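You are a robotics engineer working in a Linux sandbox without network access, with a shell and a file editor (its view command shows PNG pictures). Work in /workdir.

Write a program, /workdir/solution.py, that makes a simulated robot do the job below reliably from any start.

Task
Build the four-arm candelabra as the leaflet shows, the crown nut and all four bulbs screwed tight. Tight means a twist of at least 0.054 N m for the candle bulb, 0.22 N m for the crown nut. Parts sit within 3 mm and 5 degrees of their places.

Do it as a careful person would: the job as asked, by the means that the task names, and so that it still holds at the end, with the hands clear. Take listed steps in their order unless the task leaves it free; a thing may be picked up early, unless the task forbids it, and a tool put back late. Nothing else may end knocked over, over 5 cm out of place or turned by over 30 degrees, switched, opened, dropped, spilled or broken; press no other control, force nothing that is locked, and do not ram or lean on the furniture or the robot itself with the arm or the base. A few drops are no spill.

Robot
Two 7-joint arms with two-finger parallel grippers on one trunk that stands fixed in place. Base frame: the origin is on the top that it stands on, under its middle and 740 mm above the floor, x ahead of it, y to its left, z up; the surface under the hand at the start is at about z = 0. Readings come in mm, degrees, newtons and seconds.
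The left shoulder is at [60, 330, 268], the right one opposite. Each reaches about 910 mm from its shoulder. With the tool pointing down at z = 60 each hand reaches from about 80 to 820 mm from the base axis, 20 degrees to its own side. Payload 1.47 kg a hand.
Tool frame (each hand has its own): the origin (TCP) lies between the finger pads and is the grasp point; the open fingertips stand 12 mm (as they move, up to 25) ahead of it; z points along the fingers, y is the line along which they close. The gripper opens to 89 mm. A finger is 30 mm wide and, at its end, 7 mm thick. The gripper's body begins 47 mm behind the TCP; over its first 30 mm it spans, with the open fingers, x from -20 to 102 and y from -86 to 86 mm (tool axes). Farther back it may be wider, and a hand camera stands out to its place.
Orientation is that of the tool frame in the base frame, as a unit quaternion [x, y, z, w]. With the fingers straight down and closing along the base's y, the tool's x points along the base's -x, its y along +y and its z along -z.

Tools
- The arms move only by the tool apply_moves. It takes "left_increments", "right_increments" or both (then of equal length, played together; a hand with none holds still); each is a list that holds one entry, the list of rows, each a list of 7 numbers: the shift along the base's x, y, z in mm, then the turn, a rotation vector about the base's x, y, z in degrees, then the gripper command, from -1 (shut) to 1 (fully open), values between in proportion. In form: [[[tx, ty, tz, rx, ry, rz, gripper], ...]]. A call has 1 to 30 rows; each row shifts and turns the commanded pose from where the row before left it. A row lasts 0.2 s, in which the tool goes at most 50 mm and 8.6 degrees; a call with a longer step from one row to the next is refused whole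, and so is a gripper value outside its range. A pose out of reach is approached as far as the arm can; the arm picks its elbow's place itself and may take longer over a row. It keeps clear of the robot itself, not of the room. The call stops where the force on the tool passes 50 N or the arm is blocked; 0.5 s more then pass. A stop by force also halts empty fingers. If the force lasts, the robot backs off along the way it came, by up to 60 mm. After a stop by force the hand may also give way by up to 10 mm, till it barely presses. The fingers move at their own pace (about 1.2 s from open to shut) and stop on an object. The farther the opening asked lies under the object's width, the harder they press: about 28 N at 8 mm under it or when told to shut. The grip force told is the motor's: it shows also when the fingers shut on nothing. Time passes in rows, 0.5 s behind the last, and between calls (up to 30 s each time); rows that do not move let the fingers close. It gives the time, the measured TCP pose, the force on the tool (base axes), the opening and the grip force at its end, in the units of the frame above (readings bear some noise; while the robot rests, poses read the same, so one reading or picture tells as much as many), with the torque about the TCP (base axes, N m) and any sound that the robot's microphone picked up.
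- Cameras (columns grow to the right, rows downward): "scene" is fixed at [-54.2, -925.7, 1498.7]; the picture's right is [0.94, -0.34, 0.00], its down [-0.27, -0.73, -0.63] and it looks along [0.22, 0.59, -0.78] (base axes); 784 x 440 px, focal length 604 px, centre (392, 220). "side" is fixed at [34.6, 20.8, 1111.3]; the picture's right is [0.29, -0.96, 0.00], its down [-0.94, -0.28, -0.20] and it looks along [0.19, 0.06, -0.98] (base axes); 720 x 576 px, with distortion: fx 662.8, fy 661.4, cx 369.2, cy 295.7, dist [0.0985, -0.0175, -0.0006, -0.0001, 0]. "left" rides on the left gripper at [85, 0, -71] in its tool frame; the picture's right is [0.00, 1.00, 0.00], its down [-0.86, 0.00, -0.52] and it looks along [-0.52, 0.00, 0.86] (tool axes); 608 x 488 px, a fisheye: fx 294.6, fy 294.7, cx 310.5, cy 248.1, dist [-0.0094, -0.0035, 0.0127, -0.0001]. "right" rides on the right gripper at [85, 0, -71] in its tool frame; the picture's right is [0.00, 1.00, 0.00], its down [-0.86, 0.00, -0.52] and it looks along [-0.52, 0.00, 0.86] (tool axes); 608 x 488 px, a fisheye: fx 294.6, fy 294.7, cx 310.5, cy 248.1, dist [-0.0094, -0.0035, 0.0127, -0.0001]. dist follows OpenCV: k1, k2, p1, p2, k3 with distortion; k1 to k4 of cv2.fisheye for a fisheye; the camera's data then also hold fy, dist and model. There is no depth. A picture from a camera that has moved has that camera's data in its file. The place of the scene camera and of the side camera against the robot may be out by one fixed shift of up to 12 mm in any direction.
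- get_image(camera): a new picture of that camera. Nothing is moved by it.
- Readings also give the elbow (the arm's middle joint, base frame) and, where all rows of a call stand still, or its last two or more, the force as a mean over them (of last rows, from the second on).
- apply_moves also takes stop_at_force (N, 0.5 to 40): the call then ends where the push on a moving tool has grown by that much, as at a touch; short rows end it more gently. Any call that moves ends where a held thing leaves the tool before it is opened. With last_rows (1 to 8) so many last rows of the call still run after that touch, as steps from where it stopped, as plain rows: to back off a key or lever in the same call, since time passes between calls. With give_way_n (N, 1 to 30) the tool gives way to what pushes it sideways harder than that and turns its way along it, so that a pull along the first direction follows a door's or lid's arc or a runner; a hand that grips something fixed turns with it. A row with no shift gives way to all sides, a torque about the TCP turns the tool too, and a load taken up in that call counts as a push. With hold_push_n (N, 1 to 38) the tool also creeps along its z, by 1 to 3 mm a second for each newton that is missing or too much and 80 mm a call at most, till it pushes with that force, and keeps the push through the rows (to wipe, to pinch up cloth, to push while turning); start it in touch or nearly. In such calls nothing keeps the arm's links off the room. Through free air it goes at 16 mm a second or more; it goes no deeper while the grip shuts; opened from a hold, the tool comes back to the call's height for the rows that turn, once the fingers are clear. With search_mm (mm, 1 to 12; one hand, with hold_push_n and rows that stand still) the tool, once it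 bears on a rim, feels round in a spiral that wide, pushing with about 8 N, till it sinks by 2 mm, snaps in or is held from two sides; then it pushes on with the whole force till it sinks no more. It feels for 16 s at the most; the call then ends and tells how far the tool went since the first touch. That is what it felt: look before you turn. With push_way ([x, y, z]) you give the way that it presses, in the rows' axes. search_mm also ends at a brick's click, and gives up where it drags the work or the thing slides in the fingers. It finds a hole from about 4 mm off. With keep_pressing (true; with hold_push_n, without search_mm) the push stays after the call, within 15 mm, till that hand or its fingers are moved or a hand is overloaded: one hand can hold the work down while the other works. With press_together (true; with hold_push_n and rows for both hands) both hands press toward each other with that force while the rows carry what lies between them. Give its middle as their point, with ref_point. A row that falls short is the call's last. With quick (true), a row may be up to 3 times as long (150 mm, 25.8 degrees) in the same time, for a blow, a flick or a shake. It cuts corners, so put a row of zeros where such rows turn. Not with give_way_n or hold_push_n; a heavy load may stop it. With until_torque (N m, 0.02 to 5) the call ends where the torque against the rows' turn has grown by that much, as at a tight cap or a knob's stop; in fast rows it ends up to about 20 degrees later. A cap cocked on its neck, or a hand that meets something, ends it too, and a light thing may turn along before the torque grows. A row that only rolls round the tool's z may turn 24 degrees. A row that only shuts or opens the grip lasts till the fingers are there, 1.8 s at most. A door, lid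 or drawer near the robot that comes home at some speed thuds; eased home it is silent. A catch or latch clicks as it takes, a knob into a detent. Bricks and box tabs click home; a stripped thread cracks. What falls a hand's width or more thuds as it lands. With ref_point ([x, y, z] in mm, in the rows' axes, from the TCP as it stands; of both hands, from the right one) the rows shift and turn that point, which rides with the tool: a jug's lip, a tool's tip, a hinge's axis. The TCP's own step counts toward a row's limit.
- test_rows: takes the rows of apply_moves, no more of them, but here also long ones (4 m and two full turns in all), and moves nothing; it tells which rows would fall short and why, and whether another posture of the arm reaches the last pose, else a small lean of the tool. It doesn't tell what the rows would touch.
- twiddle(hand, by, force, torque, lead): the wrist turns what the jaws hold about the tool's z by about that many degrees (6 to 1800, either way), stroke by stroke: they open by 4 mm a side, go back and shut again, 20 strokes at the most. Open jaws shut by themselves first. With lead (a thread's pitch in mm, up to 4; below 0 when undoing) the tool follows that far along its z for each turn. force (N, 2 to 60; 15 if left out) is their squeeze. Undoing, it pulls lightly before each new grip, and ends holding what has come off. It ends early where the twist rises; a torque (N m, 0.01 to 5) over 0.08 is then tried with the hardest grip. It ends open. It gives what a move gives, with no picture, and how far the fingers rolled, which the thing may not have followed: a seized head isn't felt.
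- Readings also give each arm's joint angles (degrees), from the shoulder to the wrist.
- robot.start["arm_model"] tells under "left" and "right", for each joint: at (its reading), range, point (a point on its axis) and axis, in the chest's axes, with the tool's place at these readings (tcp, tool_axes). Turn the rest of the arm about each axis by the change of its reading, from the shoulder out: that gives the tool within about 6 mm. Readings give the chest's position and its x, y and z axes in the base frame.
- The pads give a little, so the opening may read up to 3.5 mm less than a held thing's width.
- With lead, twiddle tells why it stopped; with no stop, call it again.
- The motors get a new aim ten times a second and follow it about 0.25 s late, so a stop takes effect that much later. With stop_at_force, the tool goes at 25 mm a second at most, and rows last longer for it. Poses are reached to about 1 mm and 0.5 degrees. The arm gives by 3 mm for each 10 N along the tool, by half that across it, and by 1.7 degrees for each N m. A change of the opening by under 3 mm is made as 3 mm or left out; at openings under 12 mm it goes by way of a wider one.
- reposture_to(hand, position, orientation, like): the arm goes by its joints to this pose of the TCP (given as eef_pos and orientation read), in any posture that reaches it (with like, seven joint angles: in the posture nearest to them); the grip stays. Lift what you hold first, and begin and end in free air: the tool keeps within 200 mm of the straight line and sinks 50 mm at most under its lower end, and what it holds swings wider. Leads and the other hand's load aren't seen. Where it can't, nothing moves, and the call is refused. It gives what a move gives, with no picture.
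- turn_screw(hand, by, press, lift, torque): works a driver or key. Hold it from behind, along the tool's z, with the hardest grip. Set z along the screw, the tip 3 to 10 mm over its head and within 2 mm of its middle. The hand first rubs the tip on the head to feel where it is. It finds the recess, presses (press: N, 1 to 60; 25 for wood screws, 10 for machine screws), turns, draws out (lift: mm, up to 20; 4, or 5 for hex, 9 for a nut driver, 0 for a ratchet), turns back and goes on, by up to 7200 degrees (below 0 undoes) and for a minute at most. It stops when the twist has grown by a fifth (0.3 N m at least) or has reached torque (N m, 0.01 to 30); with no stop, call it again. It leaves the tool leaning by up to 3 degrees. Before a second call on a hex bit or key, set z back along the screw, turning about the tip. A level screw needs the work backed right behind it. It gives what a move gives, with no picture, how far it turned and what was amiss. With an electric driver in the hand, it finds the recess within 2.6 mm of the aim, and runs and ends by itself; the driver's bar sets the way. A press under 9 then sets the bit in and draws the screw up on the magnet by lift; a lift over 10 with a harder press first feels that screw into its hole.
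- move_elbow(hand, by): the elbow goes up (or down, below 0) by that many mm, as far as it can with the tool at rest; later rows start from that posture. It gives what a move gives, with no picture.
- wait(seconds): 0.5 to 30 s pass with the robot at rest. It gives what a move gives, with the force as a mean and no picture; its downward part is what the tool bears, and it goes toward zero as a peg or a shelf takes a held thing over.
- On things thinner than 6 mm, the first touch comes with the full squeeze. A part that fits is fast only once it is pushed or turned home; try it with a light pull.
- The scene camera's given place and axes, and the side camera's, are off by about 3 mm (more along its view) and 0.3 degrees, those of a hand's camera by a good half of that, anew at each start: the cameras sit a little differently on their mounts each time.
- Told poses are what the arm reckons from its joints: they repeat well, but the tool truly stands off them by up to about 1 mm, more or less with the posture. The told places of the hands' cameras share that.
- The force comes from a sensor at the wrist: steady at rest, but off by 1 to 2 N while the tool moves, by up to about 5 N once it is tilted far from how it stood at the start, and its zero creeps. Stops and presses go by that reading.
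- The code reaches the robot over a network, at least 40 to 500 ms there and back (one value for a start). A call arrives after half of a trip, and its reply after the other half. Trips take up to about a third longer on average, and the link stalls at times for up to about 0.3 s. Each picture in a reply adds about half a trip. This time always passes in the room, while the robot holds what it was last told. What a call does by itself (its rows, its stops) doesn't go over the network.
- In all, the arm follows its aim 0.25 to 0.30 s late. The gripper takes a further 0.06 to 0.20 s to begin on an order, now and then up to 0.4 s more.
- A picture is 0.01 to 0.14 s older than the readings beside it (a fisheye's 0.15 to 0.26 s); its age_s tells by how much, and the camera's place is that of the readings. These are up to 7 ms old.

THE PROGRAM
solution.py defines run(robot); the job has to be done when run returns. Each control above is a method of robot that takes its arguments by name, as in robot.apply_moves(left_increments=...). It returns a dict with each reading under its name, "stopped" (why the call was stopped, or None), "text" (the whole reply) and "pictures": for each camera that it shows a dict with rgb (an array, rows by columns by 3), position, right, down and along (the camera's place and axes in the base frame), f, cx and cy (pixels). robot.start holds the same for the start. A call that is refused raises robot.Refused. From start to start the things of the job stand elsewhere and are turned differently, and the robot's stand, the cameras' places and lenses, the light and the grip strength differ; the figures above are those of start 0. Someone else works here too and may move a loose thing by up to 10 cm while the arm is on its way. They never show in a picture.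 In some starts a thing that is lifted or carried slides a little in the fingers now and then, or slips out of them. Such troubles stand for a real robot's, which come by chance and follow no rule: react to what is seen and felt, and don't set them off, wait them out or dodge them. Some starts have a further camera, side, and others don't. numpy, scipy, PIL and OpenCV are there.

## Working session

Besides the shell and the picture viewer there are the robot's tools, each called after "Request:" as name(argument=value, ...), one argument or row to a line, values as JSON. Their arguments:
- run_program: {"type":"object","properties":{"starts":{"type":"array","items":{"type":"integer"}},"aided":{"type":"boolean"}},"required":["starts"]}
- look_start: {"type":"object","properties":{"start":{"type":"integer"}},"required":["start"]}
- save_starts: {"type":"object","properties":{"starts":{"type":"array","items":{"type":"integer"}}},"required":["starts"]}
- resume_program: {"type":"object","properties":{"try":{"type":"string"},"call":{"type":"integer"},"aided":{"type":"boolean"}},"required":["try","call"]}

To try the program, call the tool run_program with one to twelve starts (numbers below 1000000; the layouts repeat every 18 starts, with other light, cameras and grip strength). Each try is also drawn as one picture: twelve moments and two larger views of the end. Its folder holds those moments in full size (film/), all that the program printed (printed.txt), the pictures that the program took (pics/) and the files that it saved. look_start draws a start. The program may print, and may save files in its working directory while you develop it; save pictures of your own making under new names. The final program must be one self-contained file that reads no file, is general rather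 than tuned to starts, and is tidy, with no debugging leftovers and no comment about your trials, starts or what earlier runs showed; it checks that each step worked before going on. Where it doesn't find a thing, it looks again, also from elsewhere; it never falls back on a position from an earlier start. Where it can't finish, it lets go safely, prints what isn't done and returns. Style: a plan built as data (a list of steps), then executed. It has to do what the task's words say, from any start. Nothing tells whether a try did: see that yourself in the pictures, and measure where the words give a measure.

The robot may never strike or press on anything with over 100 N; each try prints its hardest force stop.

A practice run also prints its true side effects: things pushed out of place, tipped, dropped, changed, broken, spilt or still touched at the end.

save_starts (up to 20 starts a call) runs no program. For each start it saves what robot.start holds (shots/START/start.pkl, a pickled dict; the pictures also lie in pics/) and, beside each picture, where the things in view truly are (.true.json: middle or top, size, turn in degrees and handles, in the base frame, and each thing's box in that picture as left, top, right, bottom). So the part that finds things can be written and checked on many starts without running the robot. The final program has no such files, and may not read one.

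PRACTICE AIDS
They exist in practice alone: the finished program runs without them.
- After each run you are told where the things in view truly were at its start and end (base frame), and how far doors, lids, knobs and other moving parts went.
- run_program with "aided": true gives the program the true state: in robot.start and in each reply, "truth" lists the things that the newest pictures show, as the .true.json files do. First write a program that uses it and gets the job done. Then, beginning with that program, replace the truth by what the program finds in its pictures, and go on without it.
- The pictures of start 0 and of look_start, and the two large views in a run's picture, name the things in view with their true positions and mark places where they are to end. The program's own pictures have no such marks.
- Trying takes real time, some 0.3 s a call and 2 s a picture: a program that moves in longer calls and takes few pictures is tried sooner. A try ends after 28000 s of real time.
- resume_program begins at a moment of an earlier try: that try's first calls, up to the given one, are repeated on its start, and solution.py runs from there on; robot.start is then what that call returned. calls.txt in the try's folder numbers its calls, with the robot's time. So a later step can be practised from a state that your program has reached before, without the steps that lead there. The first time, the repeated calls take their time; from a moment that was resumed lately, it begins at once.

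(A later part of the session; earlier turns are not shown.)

Request:
run_program(
  starts=[326863,224277,976355,329790,589320,713039,485156,474587,51469,585280,70209,898532],
)

```text
start 326863: the program ran to its end; ended at 2138 s after 1209 calls; force stops 0; side effects: none; picture: runs/046_start326863/film.png
truly, at the start (base frame, mm): candelabra stand middle [334.0, -14.0, 55.0], turned -31.0 degrees; candelabra arm middle [417.0, 390.0, 54.0], turned 163.0 degrees; enamel drip cup middle [150.0, 274.0, 7.0], turned -103.0 degrees; candle sleeve middle [281.0, -159.0, 19.0], turned -70.0 degrees; candelabra arm middle [399.0, 333.0, 54.0], turned 163.0 degrees; enamel drip cup middle [248.0, 369.0, 7.0], turned -80.0 degrees; candle sleeve middle [200.0, -222.0, 19.0], turned -103.0 degrees; candelabra arm middle [382.0, 275.0, 54.0], turned 163.0 degrees; enamel drip cup middle [164.0, 140.0, 7.0], turned -113.0 degrees; candle sleeve middle [242.0, -283.0, 19.0], turned -82.0 degrees; candelabra arm middle [365.0, 218.0, 54.0], turned 163.0 degrees; enamel drip cup middle [239.0, 184.0, 7.0], turned -84.0 degrees; candle sleeve middle [344.0, -341.0, 19.0], turned -72.0 degrees; candle bulb middle [441.0, -206.0, 51.0], turned 80.0 degrees; candle bulb middle [431.0, -265.0, 51.0], turned 80.0 degrees; candle bulb middle [420.0, -325.0, 51.0], turned 80.0 degrees
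truly, at the end (base frame, mm): candelabra stand middle [333.0, -14.0, 55.0], turned -31.0 degrees; candelabra arm middle [275.0, 21.0, 104.0], turned 149.0 degrees; enamel drip cup middle [240.0, 41.0, 111.0], turned -90.0 degrees; candle sleeve middle [240.0, 41.0, 127.0], turned -39.0 degrees; candelabra arm middle [392.0, -50.0, 104.0], turned -31.0 degrees; enamel drip cup middle [277.0, -108.0, 111.0], turned -2.0 degrees; candle sleeve middle [427.0, -70.0, 127.0], turned -75.0 degrees; candelabra arm middle [369.0, 44.0, 104.0], turned 59.0 degrees; enamel drip cup middle [390.0, 79.0, 111.0], turned 141.0 degrees; candle sleeve middle [276.0, -108.0, 127.0], turned -83.0 degrees; candelabra arm middle [298.0, -73.0, 104.0], turned -121.0 degrees; enamel drip cup middle [427.0, -71.0, 111.0], turned -53.0 degrees; candle sleeve middle [390.0, 79.0, 127.0], turned -118.0 degrees; candle bulb middle [277.0, -108.0, 173.0], turned 22.0 degrees; candle bulb middle [390.0, 79.0, 172.0], turned -102.0 degrees; candle bulb middle [427.0, -71.0, 172.0], turned -26.0 degrees
set in arm 3: the arm has moved between the fingers
set on the crown nut: the crown nut slipped out of the fingers
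set on sleeve 1: the fingers did not close on the part
The candelabra is built.

start 224277: the program ran to its end; ended at 1642 s after 863 calls; force stops 0; side effects: none; picture: runs/046_start224277/film.png
truly, at the start (base frame, mm): candelabra stand middle [363.0, 103.0, 55.0], turned -60.0 degrees; candelabra arm middle [398.0, 431.0, 54.0], turned 172.0 degrees; enamel drip cup middle [172.0, 453.0, 7.0], turned -121.0 degrees; candle sleeve middle [264.0, -113.0, 19.0], turned -64.0 degrees; candelabra arm middle [389.0, 372.0, 54.0], turned 172.0 degrees; enamel drip cup middle [248.0, 443.0, 7.0], turned -89.0 degrees; candle sleeve middle [337.0, -134.0, 19.0], turned -103.0 degrees; candelabra arm middle [380.0, 312.0, 54.0], turned 172.0 degrees; enamel drip cup middle [202.0, 345.0, 7.0], turned -107.0 degrees; candle sleeve middle [226.0, -255.0, 19.0], turned -123.0 degrees; candelabra arm middle [372.0, 253.0, 54.0], turned 172.0 degrees; enamel drip cup middle [128.0, 165.0, 7.0], turned -116.0 degrees; candle sleeve middle [304.0, -301.0, 19.0], turned -103.0 degrees; candle bulb middle [457.0, -60.0, 51.0], turned 78.0 degrees; candle bulb middle [445.0, -118.0, 51.0], turned 78.0 degrees; candle bulb middle [432.0, -177.0, 51.0], turned 78.0 degrees
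truly, at the end (base frame, mm): candelabra stand middle [363.0, 102.0, 55.0], turned -60.0 degrees; candelabra arm middle [397.0, 43.0, 104.0], turned -60.0 degrees; enamel drip cup middle [418.0, 7.0, 111.0], turned -89.0 degrees; candle sleeve middle [458.0, 156.0, 127.0], turned 25.0 degrees; candelabra arm middle [329.0, 162.0, 104.0], turned 120.0 degrees; enamel drip cup middle [458.0, 157.0, 111.0], turned 136.0 degrees; candle sleeve middle [418.0, 8.0, 127.0], turned -104.0 degrees; candelabra arm middle [422.0, 136.0, 104.0], turned 30.0 degrees; enamel drip cup middle [309.0, 197.0, 111.0], turned -152.0 degrees; candle sleeve middle [309.0, 196.0, 127.0], turned -137.0 degrees; candelabra arm middle [303.0, 68.0, 104.0], turned -150.0 degrees; enamel drip cup middle [268.0, 48.0, 111.0], turned -27.0 degrees; candle sleeve middle [268.0, 48.0, 127.0], turned 31.0 degrees; candle bulb middle [268.0, 48.0, 172.0], turned -13.0 degrees; candle bulb middle [418.0, 8.0, 173.0], turned -163.0 degrees; candle bulb middle [458.0, 156.0, 172.0], turned -27.0 degrees
The candelabra is built.

start 976355: the program ran to its end; ended at 1858 s after 984 calls; force stops 0; side effects: none; picture: runs/046_start976355/film.png
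truly, at the start (base frame, mm): candelabra stand middle [315.0, 22.0, 55.0], turned -76.0 degrees; candelabra arm middle [412.0, 369.0, 54.0], turned -175.0 degrees; enamel drip cup middle [162.0, 409.0, 7.0], turned -53.0 degrees; candle sleeve middle [319.0, -100.0, 19.0], turned -60.0 degrees; candelabra arm middle [416.0, 309.0, 54.0], turned -175.0 degrees; enamel drip cup middle [146.0, 209.0, 7.0], turned -62.0 degrees; candle sleeve middle [273.0, -299.0, 19.0], turned -92.0 degrees; candelabra arm middle [421.0, 250.0, 54.0], turned -175.0 degrees; enamel drip cup middle [257.0, 256.0, 7.0], turned -85.0 degrees; candle sleeve middle [220.0, -325.0, 19.0], turned -87.0 degrees; candelabra arm middle [426.0, 190.0, 54.0], turned -175.0 degrees; enamel drip cup middle [247.0, 170.0, 7.0], turned -108.0 degrees; candle sleeve middle [327.0, -300.0, 19.0], turned -84.0 degrees; candle bulb middle [442.0, -156.0, 51.0], turned 77.0 degrees; candle bulb middle [428.0, -215.0, 51.0], turned 77.0 degrees; candle bulb middle [415.0, -273.0, 51.0], turned 77.0 degrees
truly, at the end (base frame, mm): candelabra stand middle [315.0, 22.0, 55.0], turned -75.0 degrees; candelabra arm middle [297.0, 89.0, 104.0], turned 104.0 degrees; enamel drip cup middle [343.0, -83.0, 111.0], turned -138.0 degrees; candle sleeve middle [421.0, 49.0, 127.0], turned 30.0 degrees; candelabra arm middle [332.0, -44.0, 104.0], turned -75.0 degrees; enamel drip cup middle [209.0, -6.0, 111.0], turned 58.0 degrees; candle sleeve middle [343.0, -83.0, 127.0], turned 58.0 degrees; candelabra arm middle [381.0, 39.0, 104.0], turned 14.0 degrees; enamel drip cup middle [287.0, 129.0, 111.0], turned -175.0 degrees; candle sleeve middle [287.0, 128.0, 127.0], turned -58.0 degrees; candelabra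 arm middle [248.0, 5.0, 104.0], turned -165.0 degrees; enamel drip cup middle [420.0, 49.0, 111.0], turned -109.0 degrees; candle sleeve middle [209.0, -6.0, 127.0], turned 19.0 degrees; candle bulb middle [420.0, 49.0, 173.0], turned 152.0 degrees; candle bulb middle [209.0, -5.0, 172.0], turned -89.0 degrees; candle bulb middle [287.0, 128.0, 173.0], turned 30.0 degrees
set on the crown nut: the crown nut did not go in
The candelabra is built.

start 329790: the program ran to its end; ended at 1937 s after 884 calls; force stops 0; side effects: none; picture: runs/046_start329790/film.png
truly, at the start (base frame, mm): candelabra stand middle [307.0, -8.0, 55.0], turned -55.0 degrees; candelabra arm middle [366.0, 369.0, 54.0], turned -177.0 degrees; enamel drip cup middle [234.0, 456.0, 7.0], turned -65.0 degrees; candle sleeve middle [264.0, -188.0, 19.0], turned -99.0 degrees; candelabra arm middle [368.0, 309.0, 54.0], turned -178.0 degrees; enamel drip cup middle [197.0, 340.0, 7.0], turned -110.0 degrees; candle sleeve middle [301.0, -267.0, 19.0], turned -104.0 degrees; candelabra arm middle [371.0, 249.0, 54.0], turned -178.0 degrees; enamel drip cup middle [143.0, 203.0, 7.0], turned -57.0 degrees; candle sleeve middle [347.0, -322.0, 19.0], turned -74.0 degrees; candelabra arm middle [374.0, 189.0, 54.0], turned -178.0 degrees; enamel drip cup middle [226.0, 177.0, 7.0], turned -83.0 degrees; candle sleeve middle [292.0, -375.0, 19.0], turned -90.0 degrees; candle bulb middle [440.0, -175.0, 51.0], turned 90.0 degrees; candle bulb middle [440.0, -235.0, 51.0], turned 90.0 degrees; candle bulb middle [440.0, -295.0, 51.0], turned 90.0 degrees
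truly, at the end (base frame, mm): candelabra stand middle [308.0, -8.0, 55.0], turned -54.0 degrees; candelabra arm middle [348.0, -64.0, 104.0], turned -54.0 degrees; enamel drip cup middle [244.0, 80.0, 111.0], turned -29.0 degrees; candle sleeve middle [220.0, -72.0, 127.0], turned 26.0 degrees; candelabra arm middle [267.0, 48.0, 104.0], turned 126.0 degrees; enamel drip cup middle [219.0, -72.0, 111.0], turned 45.0 degrees; candle sleeve middle [244.0, 80.0, 127.0], turned 128.0 degrees; candelabra arm middle [252.0, -48.0, 104.0], turned -144.0 degrees; enamel drip cup middle [396.0, 56.0, 111.0], turned -112.0 degrees; candle sleeve middle [396.0, 56.0, 127.0], turned -23.0 degrees; candelabra arm middle [363.0, 32.0, 104.0], turned 36.0 degrees; enamel drip cup middle [372.0, -97.0, 111.0], turned -17.0 degrees; candle sleeve middle [371.0, -96.0, 127.0], turned -84.0 degrees; candle bulb middle [244.0, 80.0, 172.0], turned 36.0 degrees; candle bulb middle [396.0, 56.0, 172.0], turned 20.0 degrees; candle bulb middle [219.0, -72.0, 172.0], turned -14.0 degrees
The candelabra is built.

start 589320: the program ran to its end; ended at 1782 s after 959 calls; force stops 0; side effects: none; picture: runs/046_start589320/film.png
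truly, at the start (base frame, mm): candelabra stand middle [327.0, 80.0, 55.0], turned -72.0 degrees; candelabra arm middle [408.0, 494.0, 54.0], turned 169.0 degrees; enamel drip cup middle [209.0, 514.0, 7.0], turned -101.0 degrees; candle sleeve middle [470.0, 32.0, 19.0], turned -80.0 degrees; candelabra arm middle [396.0, 436.0, 54.0], turned 169.0 degrees; enamel drip cup middle [152.0, 408.0, 7.0], turned -115.0 degrees; candle sleeve middle [340.0, -88.0, 19.0], turned -114.0 degrees; candelabra arm middle [385.0, 377.0, 54.0], turned 169.0 degrees; enamel drip cup middle [140.0, 229.0, 7.0], turned -115.0 degrees; candle sleeve middle [331.0, -194.0, 19.0], turned -91.0 degrees; candelabra arm middle [373.0, 318.0, 54.0], turned 169.0 degrees; enamel drip cup middle [315.0, 218.0, 7.0], turned -85.0 degrees; candle sleeve middle [239.0, -205.0, 19.0], turned -80.0 degrees; candle bulb middle [448.0, -119.0, 51.0], turned 79.0 degrees; candle bulb middle [437.0, -178.0, 51.0], turned 79.0 degrees; candle bulb middle [426.0, -237.0, 51.0], turned 79.0 degrees
truly, at the end (base frame, mm): candelabra stand middle [327.0, 79.0, 55.0], turned -72.0 degrees; candelabra arm middle [348.0, 14.0, 104.0], turned -72.0 degrees; enamel drip cup middle [223.0, 46.0, 111.0], turned -154.0 degrees; candle sleeve middle [223.0, 46.0, 127.0], turned 57.0 degrees; candelabra arm middle [306.0, 145.0, 104.0], turned 108.0 degrees; enamel drip cup middle [359.0, -25.0, 111.0], turned 36.0 degrees; candle sleeve middle [360.0, -25.0, 127.0], turned 9.0 degrees; candelabra arm middle [262.0, 58.0, 104.0], turned -162.0 degrees; enamel drip cup middle [294.0, 183.0, 111.0], turned -127.0 degrees; candle sleeve middle [431.0, 112.0, 127.0], turned -13.0 degrees; candelabra arm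 middle [392.0, 100.0, 104.0], turned 18.0 degrees; enamel drip cup middle [431.0, 112.0, 111.0], turned -157.0 degrees; candle sleeve middle [293.0, 183.0, 127.0], turned 135.0 degrees; candle bulb middle [360.0, -25.0, 172.0], turned -7.0 degrees; candle bulb middle [293.0, 183.0, 172.0], turned 41.0 degrees; candle bulb middle [431.0, 112.0, 172.0], turned 25.0 degrees
set in arm 3: the arm has moved between the fingers
The candelabra is built.

start 713039: the program ran to its end; ended at 1860 s after 959 calls; force stops 0; side effects: none; picture: runs/046_start713039/film.png
truly, at the start (base frame, mm): candelabra stand middle [309.0, 9.0, 55.0], turned -30.0 degrees; candelabra arm middle [398.0, 414.0, 54.0], turned -175.0 degrees; enamel drip cup middle [177.0, 432.0, 7.0], turned -86.0 degrees; candle sleeve middle [323.0, -220.0, 19.0], turned -94.0 degrees; candelabra arm middle [404.0, 354.0, 54.0], turned -175.0 degrees; enamel drip cup middle [175.0, 278.0, 7.0], turned -80.0 degrees; candle sleeve middle [274.0, -275.0, 19.0], turned -73.0 degrees; candelabra arm middle [409.0, 295.0, 54.0], turned -175.0 degrees; enamel drip cup middle [323.0, 154.0, 7.0], turned -107.0 degrees; candle sleeve middle [236.0, -335.0, 19.0], turned -86.0 degrees; candelabra arm middle [415.0, 235.0, 54.0], turned -175.0 degrees; enamel drip cup middle [164.0, 130.0, 7.0], turned -102.0 degrees; candle sleeve middle [229.0, -406.0, 19.0], turned -53.0 degrees; candle bulb middle [465.0, -158.0, 51.0], turned 70.0 degrees; candle bulb middle [444.0, -215.0, 51.0], turned 70.0 degrees; candle bulb middle [423.0, -271.0, 51.0], turned 70.0 degrees
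truly, at the end (base frame, mm): candelabra stand middle [309.0, 8.0, 55.0], turned -30.0 degrees; candelabra arm middle [344.0, 68.0, 104.0], turned 60.0 degrees; enamel drip cup middle [215.0, 63.0, 111.0], turned 99.0 degrees; candle sleeve middle [215.0, 63.0, 127.0], turned 58.0 degrees; candelabra arm middle [275.0, -51.0, 104.0], turned -120.0 degrees; enamel drip cup middle [255.0, -86.0, 111.0], turned -70.0 degrees; candle sleeve middle [364.0, 103.0, 127.0], turned -58.0 degrees; candelabra arm middle [369.0, -26.0, 104.0], turned -30.0 degrees; enamel drip cup middle [405.0, -46.0, 111.0], turned -45.0 degrees; candle sleeve middle [255.0, -86.0, 127.0], turned -117.0 degrees; candelabra arm middle [250.0, 43.0, 104.0], turned 150.0 degrees; enamel drip cup middle [364.0, 103.0, 111.0], turned -41.0 degrees; candle sleeve middle [405.0, -46.0, 127.0], turned 67.0 degrees; candle bulb middle [215.0, 63.0, 172.0], turned -81.0 degrees; candle bulb middle [255.0, -86.0, 173.0], turned -21.0 degrees; candle bulb middle [404.0, -46.0, 172.0], turned -110.0 degrees
set in arm 4: the arm has moved between the fingers
The candelabra is built.

start 485156: the program ran to its end; ended at 2241 s after 1392 calls; force stops 0; side effects: none; picture: runs/046_start485156/film.png
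truly, at the start (base frame, mm): candelabra stand middle [313.0, 23.0, 55.0], turned -74.0 degrees; candelabra arm middle [405.0, 363.0, 54.0], turned -178.0 degrees; enamel drip cup middle [164.0, 290.0, 7.0], turned -73.0 degrees; candle sleeve middle [360.0, -142.0, 19.0], turned -84.0 degrees; candelabra arm middle [408.0, 303.0, 54.0], turned -178.0 degrees; enamel drip cup middle [127.0, 205.0, 7.0], turned -118.0 degrees; candle sleeve middle [322.0, -260.0, 19.0], turned -73.0 degrees; candelabra arm middle [410.0, 244.0, 54.0], turned -178.0 degrees; enamel drip cup middle [281.0, 253.0, 7.0], turned -81.0 degrees; candle sleeve middle [343.0, -189.0, 19.0], turned -97.0 degrees; candelabra arm middle [413.0, 184.0, 54.0], turned -178.0 degrees; enamel drip cup middle [234.0, 182.0, 7.0], turned -86.0 degrees; candle sleeve middle [304.0, -410.0, 19.0], turned -94.0 degrees; candle bulb middle [467.0, -127.0, 51.0], turned 86.0 degrees; candle bulb middle [463.0, -187.0, 51.0], turned 86.0 degrees; candle bulb middle [458.0, -247.0, 51.0], turned 86.0 degrees
truly, at the end (base frame, mm): candelabra stand middle [313.0, 23.0, 55.0], turned -74.0 degrees; candelabra arm middle [332.0, -43.0, 104.0], turned -74.0 degrees; enamel drip cup middle [343.0, -81.0, 111.0], turned 129.0 degrees; candle sleeve middle [418.0, 54.0, 127.0], turned 5.0 degrees; candelabra arm middle [247.0, 4.0, 104.0], turned -164.0 degrees; enamel drip cup middle [208.0, -7.0, 111.0], turned -8.0 degrees; candle sleeve middle [282.0, 128.0, 127.0], turned 140.0 degrees; candelabra arm middle [379.0, 42.0, 104.0], turned 16.0 degrees; enamel drip cup middle [282.0, 128.0, 111.0], turned -78.0 degrees; candle sleeve middle [344.0, -81.0, 127.0], turned -139.0 degrees; candelabra arm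 middle [294.0, 89.0, 104.0], turned 106.0 degrees; enamel drip cup middle [418.0, 54.0, 111.0], turned 172.0 degrees; candle sleeve middle [208.0, -7.0, 127.0], turned 132.0 degrees; candle bulb middle [418.0, 54.0, 173.0], turned 162.0 degrees; candle bulb middle [282.0, 128.0, 173.0], turned 178.0 degrees; candle bulb middle [208.0, -7.0, 173.0], turned 38.0 degrees
set in arm 1: the arm slipped out of the fingers
set in arm 4: the arm slipped out of the fingers
set on drip cup 4: the drip cup slipped out of the fingers
The candelabra is built.

start 474587: the program ran to its end; ended at 1852 s after 972 calls; force stops 0; side effects: none; picture: runs/046_start474587/film.png
truly, at the start (base frame, mm): candelabra stand middle [315.0, 22.0, 55.0], turned -76.0 degrees; candelabra arm middle [411.0, 369.0, 54.0], turned -175.0 degrees; enamel drip cup middle [162.0, 410.0, 7.0], turned -53.0 degrees; candle sleeve middle [319.0, -100.0, 19.0], turned -60.0 degrees; candelabra arm middle [416.0, 310.0, 54.0], turned -175.0 degrees; enamel drip cup middle [146.0, 209.0, 7.0], turned -62.0 degrees; candle sleeve middle [273.0, -299.0, 19.0], turned -92.0 degrees; candelabra arm middle [421.0, 250.0, 54.0], turned -175.0 degrees; enamel drip cup middle [257.0, 257.0, 7.0], turned -85.0 degrees; candle sleeve middle [220.0, -325.0, 19.0], turned -87.0 degrees; candelabra arm middle [426.0, 190.0, 54.0], turned -175.0 degrees; enamel drip cup middle [247.0, 170.0, 7.0], turned -108.0 degrees; candle sleeve middle [328.0, -299.0, 19.0], turned -84.0 degrees; candle bulb middle [442.0, -156.0, 51.0], turned 77.0 degrees; candle bulb middle [428.0, -215.0, 51.0], turned 77.0 degrees; candle bulb middle [415.0, -273.0, 51.0], turned 77.0 degrees
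truly, at the end (base frame, mm): candelabra stand middle [314.0, 23.0, 55.0], turned -76.0 degrees; candelabra arm middle [297.0, 89.0, 104.0], turned 104.0 degrees; enamel drip cup middle [209.0, -5.0, 111.0], turned -68.0 degrees; candle sleeve middle [420.0, 49.0, 127.0], turned -91.0 degrees; candelabra arm middle [331.0, -44.0, 104.0], turned -76.0 degrees; enamel drip cup middle [341.0, -84.0, 111.0], turned -92.0 degrees; candle sleeve middle [287.0, 128.0, 127.0], turned -32.0 degrees; candelabra arm middle [381.0, 40.0, 104.0], turned 14.0 degrees; enamel drip cup middle [287.0, 128.0, 111.0], turned -115.0 degrees; candle sleeve middle [341.0, -83.0, 127.0], turned -73.0 degrees; candelabra arm middle [248.0, 6.0, 104.0], turned -166.0 degrees; enamel drip cup middle [420.0, 49.0, 111.0], turned 26.0 degrees; candle sleeve middle [209.0, -5.0, 127.0], turned 35.0 degrees; candle bulb middle [420.0, 49.0, 172.0], turned 16.0 degrees; candle bulb middle [287.0, 128.0, 173.0], turned 167.0 degrees; candle bulb middle [208.0, -5.0, 173.0], turned -73.0 degrees
set on the crown nut: the crown nut has moved between the fingers
The candelabra is built.

start 51469: the program ran to its end; ended at 2191 s after 1323 calls; force stops 0; side effects: none; picture: runs/046_start51469/film.png
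truly, at the start (base frame, mm): candelabra stand middle [325.0, 3.0, 55.0], turned -52.0 degrees; candelabra arm middle [394.0, 360.0, 54.0], turned 178.0 degrees; enamel drip cup middle [368.0, 451.0, 7.0], turned -122.0 degrees; candle sleeve middle [453.0, -134.0, 19.0], turned -101.0 degrees; candelabra arm middle [392.0, 300.0, 54.0], turned 178.0 degrees; enamel drip cup middle [254.0, 374.0, 7.0], turned -82.0 degrees; candle sleeve middle [324.0, -170.0, 19.0], turned -79.0 degrees; candelabra arm middle [390.0, 240.0, 54.0], turned 178.0 degrees; enamel drip cup middle [151.0, 195.0, 7.0], turned -107.0 degrees; candle sleeve middle [211.0, -283.0, 19.0], turned -75.0 degrees; candelabra arm middle [387.0, 180.0, 54.0], turned 178.0 degrees; enamel drip cup middle [162.0, 87.0, 7.0], turned -68.0 degrees; candle sleeve middle [346.0, -313.0, 19.0], turned -65.0 degrees; candle bulb middle [417.0, -207.0, 51.0], turned 103.0 degrees; candle bulb middle [431.0, -265.0, 51.0], turned 103.0 degrees; candle bulb middle [445.0, -324.0, 51.0], turned 103.0 degrees
truly, at the end (base frame, mm): candelabra stand middle [254.0, -47.0, 55.0], turned -52.0 degrees; candelabra arm middle [199.0, -88.0, 104.0], turned -143.0 degrees; enamel drip cup middle [187.0, 39.0, 111.0], turned 67.0 degrees; candle sleeve middle [188.0, 40.0, 127.0], turned -154.0 degrees; candelabra arm middle [308.0, -5.0, 104.0], turned 37.0 degrees; enamel drip cup middle [320.0, -133.0, 111.0], turned -150.0 degrees; candle sleeve middle [340.0, 20.0, 127.0], turned 79.0 degrees; candelabra arm middle [212.0, 8.0, 104.0], turned 128.0 degrees; enamel drip cup middle [167.0, -113.0, 111.0], turned -84.0 degrees; candle sleeve middle [167.0, -113.0, 127.0], turned -68.0 degrees; candelabra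 arm middle [296.0, -101.0, 104.0], turned -53.0 degrees; enamel drip cup middle [340.0, 20.0, 111.0], turned -59.0 degrees; candle sleeve middle [320.0, -133.0, 127.0], turned -13.0 degrees; candle bulb middle [320.0, -133.0, 173.0], turned -1.0 degrees; candle bulb middle [187.0, 40.0, 172.0], turned -23.0 degrees; candle bulb middle [341.0, 20.0, 172.0], turned -9.0 degrees
set in arm 1: the arm has moved between the fingers
set in arm 4: the arm has moved between the fingers
The candelabra is built.

start 585280: the program ran to its end; ended at 1668 s after 873 calls; force stops 0; side effects: none; picture: runs/046_start585280/film.png
truly, at the start (base frame, mm): candelabra stand middle [376.0, 67.0, 55.0], turned -43.0 degrees; candelabra arm middle [372.0, 528.0, 54.0], turned -179.0 degrees; enamel drip cup middle [122.0, 478.0, 7.0], turned -64.0 degrees; candle sleeve middle [312.0, -88.0, 19.0], turned -112.0 degrees; candelabra arm middle [373.0, 468.0, 54.0], turned -179.0 degrees; enamel drip cup middle [162.0, 339.0, 7.0], turned -79.0 degrees; candle sleeve middle [239.0, -96.0, 19.0], turned -64.0 degrees; candelabra arm middle [373.0, 408.0, 54.0], turned -179.0 degrees; enamel drip cup middle [248.0, 395.0, 7.0], turned -80.0 degrees; candle sleeve middle [307.0, -207.0, 19.0], turned -115.0 degrees; candelabra arm middle [374.0, 348.0, 54.0], turned -179.0 degrees; enamel drip cup middle [176.0, 210.0, 7.0], turned -105.0 degrees; candle sleeve middle [339.0, -308.0, 19.0], turned -88.0 degrees; candle bulb middle [450.0, -103.0, 51.0], turned 82.0 degrees; candle bulb middle [442.0, -162.0, 51.0], turned 82.0 degrees; candle bulb middle [433.0, -222.0, 51.0], turned 82.0 degrees
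truly, at the end (base frame, mm): candelabra stand middle [376.0, 67.0, 55.0], turned -42.0 degrees; candelabra arm middle [427.0, 20.0, 104.0], turned -43.0 degrees; enamel drip cup middle [295.0, 140.0, 111.0], turned -105.0 degrees; candle sleeve middle [457.0, -7.0, 127.0], turned -95.0 degrees; candelabra arm middle [325.0, 113.0, 104.0], turned 138.0 degrees; enamel drip cup middle [302.0, -12.0, 111.0], turned -95.0 degrees; candle sleeve middle [301.0, -12.0, 127.0], turned -46.0 degrees; candelabra arm middle [423.0, 118.0, 104.0], turned 47.0 degrees; enamel drip cup middle [450.0, 147.0, 111.0], turned -62.0 degrees; candle sleeve middle [450.0, 148.0, 127.0], turned 23.0 degrees; candelabra arm middle [329.0, 17.0, 104.0], turned -134.0 degrees; enamel drip cup middle [457.0, -7.0, 111.0], turned 152.0 degrees; candle sleeve middle [295.0, 140.0, 127.0], turned -114.0 degrees; candle bulb middle [296.0, 140.0, 172.0], turned 26.0 degrees; candle bulb middle [301.0, -12.0, 172.0], turned 158.0 degrees; candle bulb middle [457.0, -7.0, 173.0], turned -21.0 degrees
The candelabra is built.

start 70209: the program ran to its end; ended at 1745 s after 873 calls; force stops 0; side effects: none; picture: runs/046_start70209/film.png
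truly, at the start (base frame, mm): candelabra stand middle [322.0, 23.0, 55.0], turned -49.0 degrees; candelabra arm middle [339.0, 391.0, 54.0], turned -173.0 degrees; enamel drip cup middle [77.0, 451.0, 7.0], turned -113.0 degrees; candle sleeve middle [268.0, -126.0, 19.0], turned -73.0 degrees; candelabra arm middle [346.0, 332.0, 54.0], turned -173.0 degrees; enamel drip cup middle [222.0, 419.0, 7.0], turned -74.0 degrees; candle sleeve middle [214.0, -168.0, 19.0], turned -96.0 degrees; candelabra arm middle [353.0, 272.0, 54.0], turned -173.0 degrees; enamel drip cup middle [96.0, 227.0, 7.0], turned -120.0 degrees; candle sleeve middle [253.0, -288.0, 19.0], turned -84.0 degrees; candelabra arm middle [360.0, 212.0, 54.0], turned -173.0 degrees; enamel drip cup middle [184.0, 209.0, 7.0], turned -99.0 degrees; candle sleeve middle [240.0, -366.0, 19.0], turned -95.0 degrees; candle bulb middle [354.0, -146.0, 51.0], turned 92.0 degrees; candle bulb middle [356.0, -206.0, 51.0], turned 92.0 degrees; candle bulb middle [358.0, -266.0, 51.0], turned 92.0 degrees
truly, at the end (base frame, mm): candelabra stand middle [322.0, 23.0, 55.0], turned -49.0 degrees; candelabra arm middle [277.0, 74.0, 104.0], turned 131.0 degrees; enamel drip cup middle [240.0, -49.0, 111.0], turned -133.0 degrees; candle sleeve middle [394.0, -60.0, 127.0], turned -61.0 degrees; candelabra arm middle [367.0, -29.0, 104.0], turned -49.0 degrees; enamel drip cup middle [250.0, 104.0, 111.0], turned 161.0 degrees; candle sleeve middle [250.0, 105.0, 127.0], turned 94.0 degrees; candelabra arm middle [374.0, 68.0, 104.0], turned 41.0 degrees; enamel drip cup middle [393.0, -59.0, 111.0], turned -154.0 degrees; candle sleeve middle [405.0, 94.0, 127.0], turned 167.0 degrees; candelabra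 arm middle [270.0, -22.0, 104.0], turned -139.0 degrees; enamel drip cup middle [404.0, 94.0, 111.0], turned -28.0 degrees; candle sleeve middle [239.0, -49.0, 127.0], turned -38.0 degrees; candle bulb middle [240.0, -49.0, 172.0], turned 29.0 degrees; candle bulb middle [394.0, -59.0, 173.0], turned 14.0 degrees; candle bulb middle [404.0, 95.0, 173.0], turned -91.0 degrees
The candelabra is built.

start 898532: the program ran to its end; ended at 2394 s after 1132 calls; force stops 0; side effects: none; picture: runs/046_start898532/film.png
truly, at the start (base frame, mm): candelabra stand middle [343.0, 72.0, 55.0], turned -19.0 degrees; candelabra arm middle [414.0, 443.0, 54.0], turned -179.0 degrees; enamel drip cup middle [151.0, 388.0, 7.0], turned -128.0 degrees; candle sleeve middle [311.0, -69.0, 19.0], turned -114.0 degrees; candelabra arm middle [416.0, 383.0, 54.0], turned -179.0 degrees; enamel drip cup middle [239.0, 420.0, 7.0], turned -109.0 degrees; candle sleeve middle [296.0, -171.0, 19.0], turned -84.0 degrees; candelabra arm middle [417.0, 323.0, 54.0], turned -179.0 degrees; enamel drip cup middle [184.0, 307.0, 7.0], turned -91.0 degrees; candle sleeve middle [306.0, -224.0, 19.0], turned -125.0 degrees; candelabra arm middle [418.0, 263.0, 54.0], turned -179.0 degrees; enamel drip cup middle [135.0, 169.0, 7.0], turned -86.0 degrees; candle sleeve middle [232.0, -316.0, 19.0], turned -76.0 degrees; candle bulb middle [405.0, -112.0, 51.0], turned 102.0 degrees; candle bulb middle [417.0, -170.0, 51.0], turned 102.0 degrees; candle bulb middle [430.0, -229.0, 51.0], turned 102.0 degrees
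truly, at the end (base frame, mm): candelabra stand middle [343.0, 71.0, 55.0], turned -18.0 degrees; candelabra arm middle [408.0, 50.0, 104.0], turned -18.0 degrees; enamel drip cup middle [306.0, -31.0, 111.0], turned 149.0 degrees; candle sleeve middle [446.0, 38.0, 127.0], turned -71.0 degrees; candelabra arm middle [277.0, 93.0, 104.0], turned 162.0 degrees; enamel drip cup middle [377.0, 175.0, 111.0], turned 172.0 degrees; candle sleeve middle [376.0, 175.0, 127.0], turned -28.0 degrees; candelabra arm middle [364.0, 137.0, 104.0], turned 72.0 degrees; enamel drip cup middle [239.0, 106.0, 111.0], turned -80.0 degrees; candle sleeve middle [305.0, -31.0, 127.0], turned 129.0 degrees; candelabra arm middle [320.0, 7.0, 104.0], turned -110.0 degrees; enamel drip cup middle [446.0, 38.0, 111.0], turned -135.0 degrees; candle sleeve middle [239.0, 106.0, 127.0], turned -34.0 degrees; candle bulb middle [446.0, 37.0, 172.0], turned 23.0 degrees; candle bulb middle [306.0, -31.0, 173.0], turned 6.0 degrees; candle bulb middle [377.0, 175.0, 172.0], turned -96.0 degrees
set on drip cup 4: the drip cup slipped out of the fingers
set on drip cup 4: the drip cup had to be laid down for a better hold
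The candelabra is built.
```

```bash
cd /workdir/dev && cat e1.py && python3 e1.py 046 && echo OK; ls ../runs/046_start51469 | head; head -5 ../runs/046_start51469/calls.txt | cut -c1-200; ls ../runs/046_start51469/pics | wc -l
```

```text
import sys,glob,cv2,numpy as np
ims=[]
for d in sorted(glob.glob(f'/workdir/runs/{sys.argv[1]}_start*')):
    F=sorted(glob.glob(d+'/pics/*.png'),key=lambda f:int(f.split('/')[-1].split('_')[0]))
    im=cv2.resize(cv2.imread(F[int(sys.argv[2]) if len(sys.argv)>2 else -1])[0:440,40:568],(420,350),interpolation=cv2.INTER_AREA)
    cv2.putText(im,d.split('start')[-1],(5,20),0,.7,(0,255,0),2); ims.append(im)
while len(ims)%4: ims.append(ims[0]*0)
cv2.imwrite('/workdir/v/m.png',np.vstack([np.hstack(ims[i:i+4]) for i in range(0,len(ims),4)])); print('written')
written
OK
calls.txt
film
film.png
pics
printed.txt
solution.py
1 1.1 s wait
2 2.2 s wait
3 3.0 s apply_moves
4 3.1 s test_rows
5 4.1 s apply_moves
344
```

View /workdir/v/m.png

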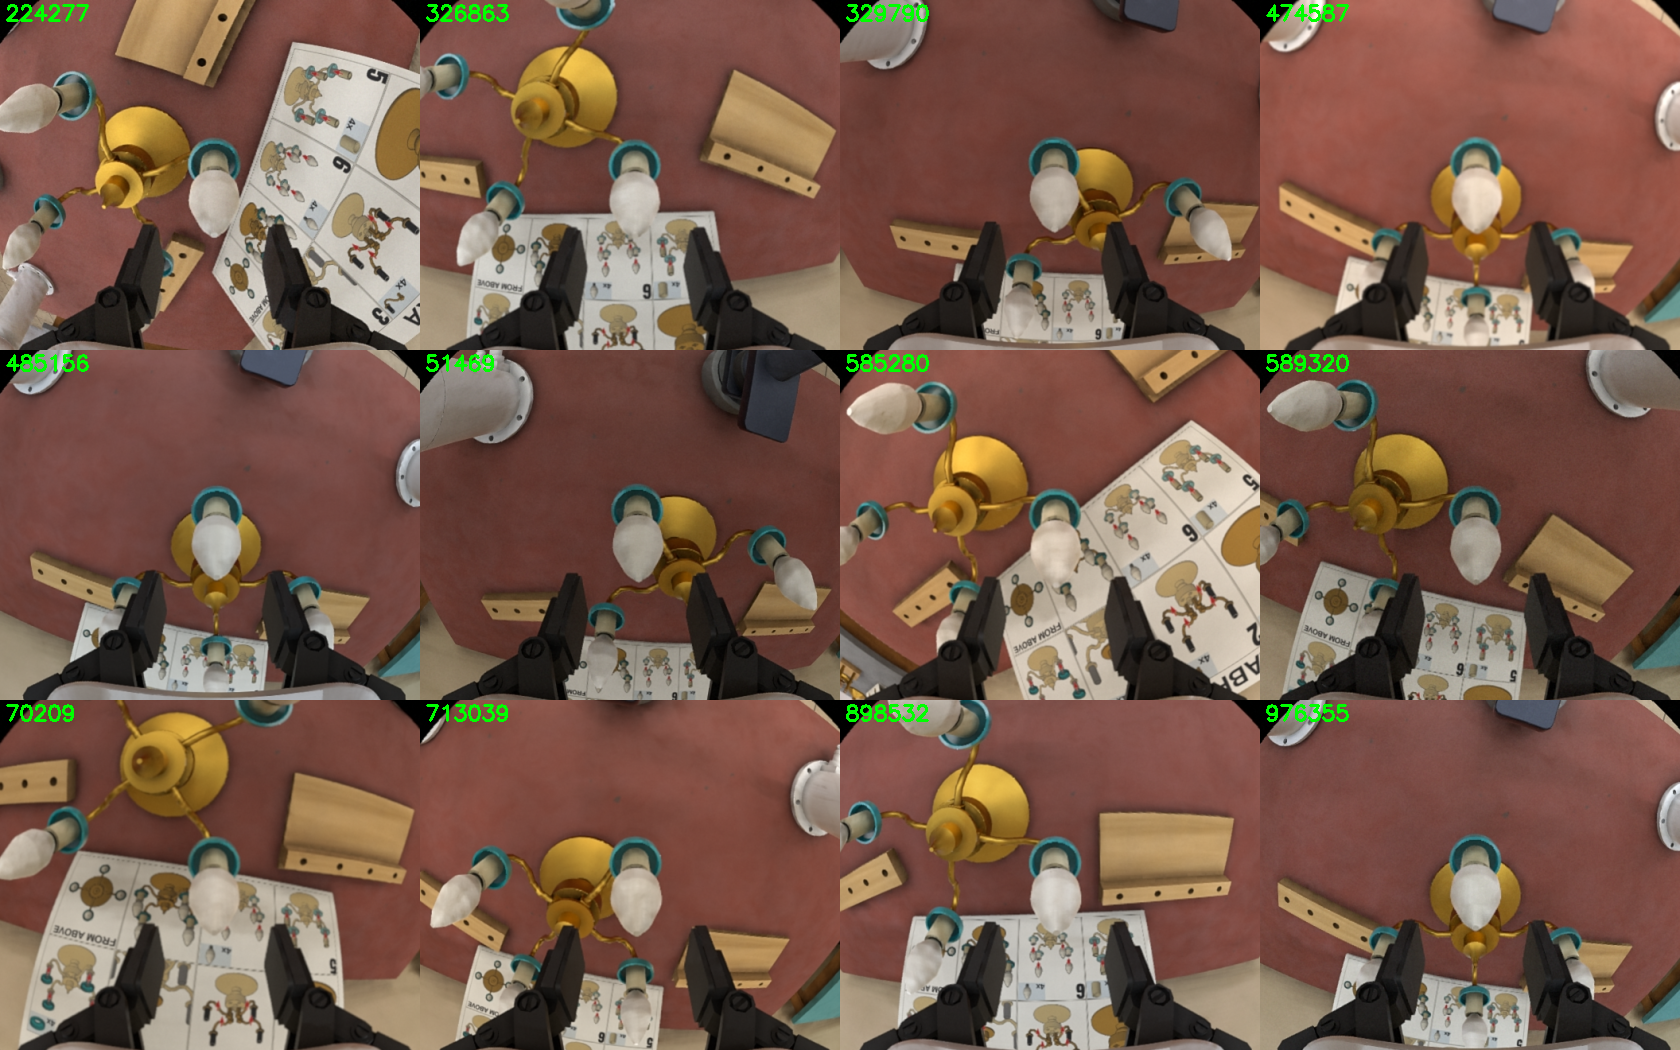

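View /workdir/runs/046_start51469/film.png

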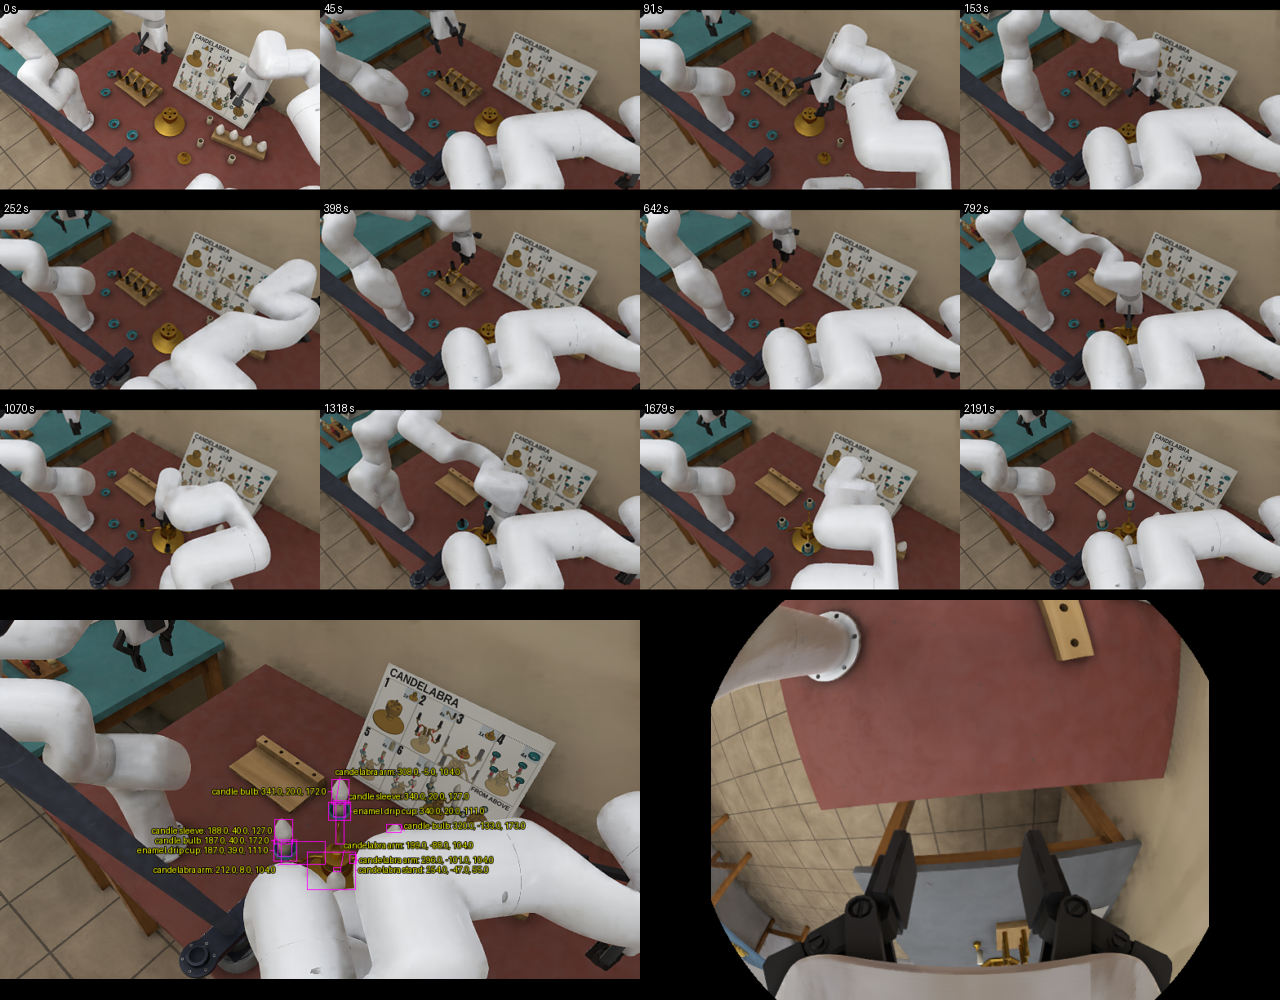

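```bash
cd /workdir/runs/046_start51469 && awk '$2<260' calls.txt | awk '{printf "%s:%s:%s ", $1,$2,substr($4,1,5)}' | fold -w 220 | head -30; ls pics | sort -n | head -70 | tr '\n' ' '
```

```text
1:1.1:wait 2:2.2:wait 3:3.0:apply 4:3.1:test_ 5:4.1:apply 6:6.3:repos 7:7.4:repos 8:8.4:repos 9:9.6:repos 10:10.8:repos 11:10.9:test_ 12:12.1:apply 13:12.2:test_ 14:13.0:apply 15:14.2:repos 16:15.5:repos 17:16.6:repos 18
:17.9:repos 19:19.1:repos 20:20.3:repos 21:21.6:repos 22:21.7:test_ 23:22.9:apply 24:23.0:get_i 25:23.1:test_ 26:24.2:repos 27:25.5:repos 28:27.4:repos 29:27.5:test_ 30:28.7:apply 31:28.8:get_i 32:28.9:test_ 33:30.0:repo
s 34:31.2:repos 35:31.2:test_ 36:33.3:apply 37:33.4:get_i 38:33.5:test_ 39:34.5:repos 40:36.4:repos 41:37.8:repos 42:37.9:test_ 43:39.9:apply 44:40.0:get_i 45:40.1:test_ 46:41.4:repos 47:42.9:repos 48:44.1:repos 49:44.2:
test_ 50:45.4:apply 51:45.4:get_i 52:45.5:test_ 53:46.6:repos 54:47.6:repos 55:48.8:repos 56:48.8:test_ 57:50.0:apply 58:50.1:get_i 59:51.0:apply 60:51.2:test_ 61:52.3:repos 62:53.4:repos 63:54.5:repos 64:55.8:repos 65:5
7.0:repos 66:58.0:repos 67:58.1:test_ 68:59.4:apply 69:59.4:test_ 70:60.5:repos 71:61.7:repos 72:61.7:test_ 73:63.0:apply 74:63.0:get_i 75:63.1:test_ 76:64.4:repos 77:65.7:repos 78:67.0:repos 79:67.1:test_ 80:68.3:apply 
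81:68.4:get_i 82:68.5:test_ 83:70.5:repos 84:71.7:repos 85:71.7:test_ 86:73.8:apply 87:73.8:get_i 88:73.9:test_ 89:75.8:repos 90:77.0:repos 91:79.2:repos 92:79.3:test_ 93:80.5:apply 94:80.6:get_i 95:80.7:test_ 96:82.0:re
pos 97:83.5:repos 98:84.7:repos 99:84.8:test_ 100:86.0:apply 101:86.1:get_i 102:86.2:test_ 103:87.2:repos 104:88.2:repos 105:89.4:repos 106:89.4:test_ 107:90.7:apply 108:90.7:get_i 109:102.0:apply 110:102.1:test_ 111:103
.5:repos 112:104.8:repos 113:104.8:test_ 114:106.9:apply 115:106.9:get_i 116:107.0:test_ 117:107.9:apply 118:109.6:repos 119:111.5:repos 120:111.6:test_ 121:112.8:apply 122:112.8:get_i 123:113.0:test_ 124:114.0:apply 125
:115.8:repos 126:117.5:repos 127:117.6:test_ 128:118.8:apply 129:118.9:get_i 130:119.0:test_ 131:120.7:repos 132:122.4:repos 133:122.4:test_ 134:123.7:apply 135:123.7:get_i 136:123.8:test_ 137:125.1:apply 138:126.8:repos
 139:128.6:repos 140:130.3:repos 141:130.3:test_ 142:131.5:apply 143:131.6:get_i 144:133.3:apply 145:133.4:test_ 146:134.7:apply 147:135.8:repos 148:136.9:repos 149:138.1:repos 150:139.2:repos 151:140.4:repos 152:141.7:r
epos 153:141.7:test_ 154:143.0:apply 155:143.1:test_ 156:145.0:repos 157:146.2:repos 158:147.4:repos 159:148.6:repos 160:150.4:repos 161:150.5:test_ 162:153.3:apply 163:153.4:get_i 164:153.5:test_ 165:154.3:apply 166:156
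.1:repos 167:157.8:repos 168:157.9:test_ 169:159.1:apply 170:159.1:get_i 171:159.3:test_ 172:160.2:apply 173:162.0:repos 174:163.7:repos 175:163.8:test_ 176:165.0:apply 177:165.1:get_i 178:165.2:test_ 179:166.8:repos 180
:168.6:repos 181:168.6:test_ 182:169.8:apply 183:169.9:get_i 184:170.0:test_ 185:171.2:apply 186:173.0:repos 187:174.7:repos 188:176.4:repos 189:176.5:test_ 190:177.7:apply 191:177.8:get_i 192:193.7:apply 193:193.7:test_
 194:195.0:apply 195:196.3:repos 196:197.5:repos 197:198.6:repos 198:199.7:repos 199:200.8:repos 200:201.9:repos 201:203.0:repos 202:203.1:test_ 203:204.3:apply 204:204.4:get_i 205:204.5:test_ 206:205.3:apply 207:206.4:r
epos 208:207.5:repos 209:208.8:repos 210:208.8:test_ 211:210.1:apply 212:210.1:get_i 213:210.3:test_ 214:212.2:repos 215:213.4:repos 216:213.5:test_ 217:215.5:apply 218:215.6:get_i 219:215.7:test_ 220:217.5:repos 221:219
.4:repos 222:220.5:repos 223:220.5:test_ 224:221.8:apply 225:221.8:get_i 226:221.9:test_ 227:223.9:repos 228:225.0:repos 229:225.1:test_ 230:227.1:apply 231:227.2:get_i 232:227.3:test_ 233:228.1:apply 234:229.2:repos 235
:230.2:repos 236:231.2:repos 237:231.3:test_ 238:232.5:apply 239:232.6:get_i 240:233.5:apply 241:233.6:test_ 242:234.4:apply 243:235.5:repos 244:236.7:repos 245:237.8:repos 246:239.1:repos 247:240.4:repos 248:241.6:repos
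 249:241.6:test_ 250:242.9:apply 251:242.9:test_ 252:244.0:repos 253:245.2:repos 254:245.3:test_ 255:246.5:apply 256:246.6:get_i 257:246.7:test_ 258:247.5:apply 259:248.8:repos 260:249.9:repos 261:251.0:repos 262:251.1:t
est_ 263:252.3:apply 264:252.3:get_i 265:252.5:test_ 266:253.8:repos 267:255.8:repos 268:255.8:test_ 269:257.1:apply 270:257.1:get_i 271:257.3:test_ 272:259.0:repos 000_left.json 000_left.png 000_right.json 000_right.png 000_scene.json 000_scene.png 000_side.json 000_side.png 027_left.json 027_left.png 036_left.json 036_left.png 042_left.json 042_left.png 051_left.json 051_left.png 059_left.json 059_left.png 066_left.json 066_left.png 085_right.json 085_right.png 093_right.json 093_right.png 100_right.json 100_right.png 108_right.json 108_right.png 116_right.json 116_right.png 124_right.json 124_right.png 132_right.json 132_right.png 140_right.json 140_right.png 148_right.json 148_right.png 155_right.json 155_right.png 164_right.json 164_right.png 187_left.json 187_left.png 194_left.json 194_left.png 202_left.json 202_left.png 208_left.json 208_left.png 217_left.json 217_left.png 232_left.json 232_left.png 240_left.json 240_left.png 247_left.json 247_left.png 254_left.json 254_left.png 261_left.json 261_left.png 269_left.json 269_left.png 287_right.json 287_right.png 296_right.json 296_right.png 302_right.json 302_right.png 
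```

```bash
cd /workdir/runs/046_start898532 && grep -n twiddle calls.txt | tr '\n' ';'; echo; ls pics | grep png | sort -n | tail -48 | tr '\n' ' '; cat pics/$(ls pics | grep json | sort -n | tail -1); echo; ls ../../dev | tr '\n' ' '; cat ../../dev/e2.py
```

```text
382:382 649.1 s twiddle;383:383 711.6 s twiddle;384:384 738.1 s twiddle;385:385 750.9 s twiddle;967:967 1826.3 s twiddle;968:968 1839.2 s twiddle;1015:1015 2004.6 s twiddle;1016:1016 2017.5 s twiddle;1062:1062 2169.2 s twiddle;1063:1063 2182.2 s twiddle;1109:1109 2345.8 s twiddle;1110:1110 2358.7 s twiddle;
859_left.png 861_left.png 865_left.png 872_left.png 874_left.png 883_left.png 904_right.png 906_right.png 910_right.png 918_right.png 920_right.png 927_right.png 937_right.png 939_right.png 943_right.png 952_right.png 954_right.png 964_right.png 973_right.png 975_right.png 980_right.png 989_right.png 991_right.png 999_right.png 1008_right.png 1010_right.png 1014_right.png 1024_right.png 1026_right.png 1045_right.png 1058_right.png 1060_right.png 1064_right.png 1074_right.png 1076_right.png 1094_right.png 1105_right.png 1107_right.png 1112_right.png 1121_right.png 1123_right.png 1143_right.png 1155_right.png 1157_right.png 1162_right.png 1170_right.png 1172_right.png 1190_right.png {"position": [289.6, 179.2, 317.6], "right": [0.0573, 0.9983, 0.0059], "down": [0.8546, -0.0521, 0.5167], "along": [0.5162, -0.0245, -0.8562], "f": 294.6, "cx": 310.5, "cy": 248.1, "fy": 294.7, "dist": [-0.0094, -0.0035, 0.0127, -0.0001], "model": "fisheye", "age_s": 0.248}
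base.py core.py dv.py dv2.py e1.py e2.py e3.py e4.py e5.py ed.py exp10.py exp11.py exp12.py exp13.py exp14.py exp15.py exp16.py exp17.py exp9.py final_046.py fk.py g1.py g2.py hand0.py hook_drop.py hook_drop2.py hook_flip.py hook_fuzz.py hook_slide.py j.py k1.py l1.py l2.py lg.sh lib.py m1.py m2.py m3.py m4.py m5.py m6.py m7.py m8.py mkx.py mont.py p1.py p2.py q1.py r1.py r2.py refine.py s0.py s1.py s2.py s3.py s4.py s5.py s6.py src_bak_021 src_bak_022 src_bak_025 src_bak_027 src_bak_030 src_bak_032 src_bak_037 src_bak_041 src_bak_043 st.py st2.py t1.py t10.py t11.py t2.py t3.py t4.py t5.py t6.py t7.py t8.py t9.py tr.py tw.py u1.py u2.py u3.py u4.py u5.py u6.py u7.py u8.py u9.py vis.py w1.py w2.py w3.py x1.py x2.py x3.py x4.py x5.py x6.py x7.py from dv2 import *
g,n=shots(sys.argv[1]); ims=[]
for k in map(int,sys.argv[2:]):
    im=g(k).rgb[:,:,::-1].astype(np.uint8).copy(); cv2.putText(im,str(k),(5,20),0,.7,(0,255,0),2); ims.append(im)
show(ims,min(3,len(ims)))
```

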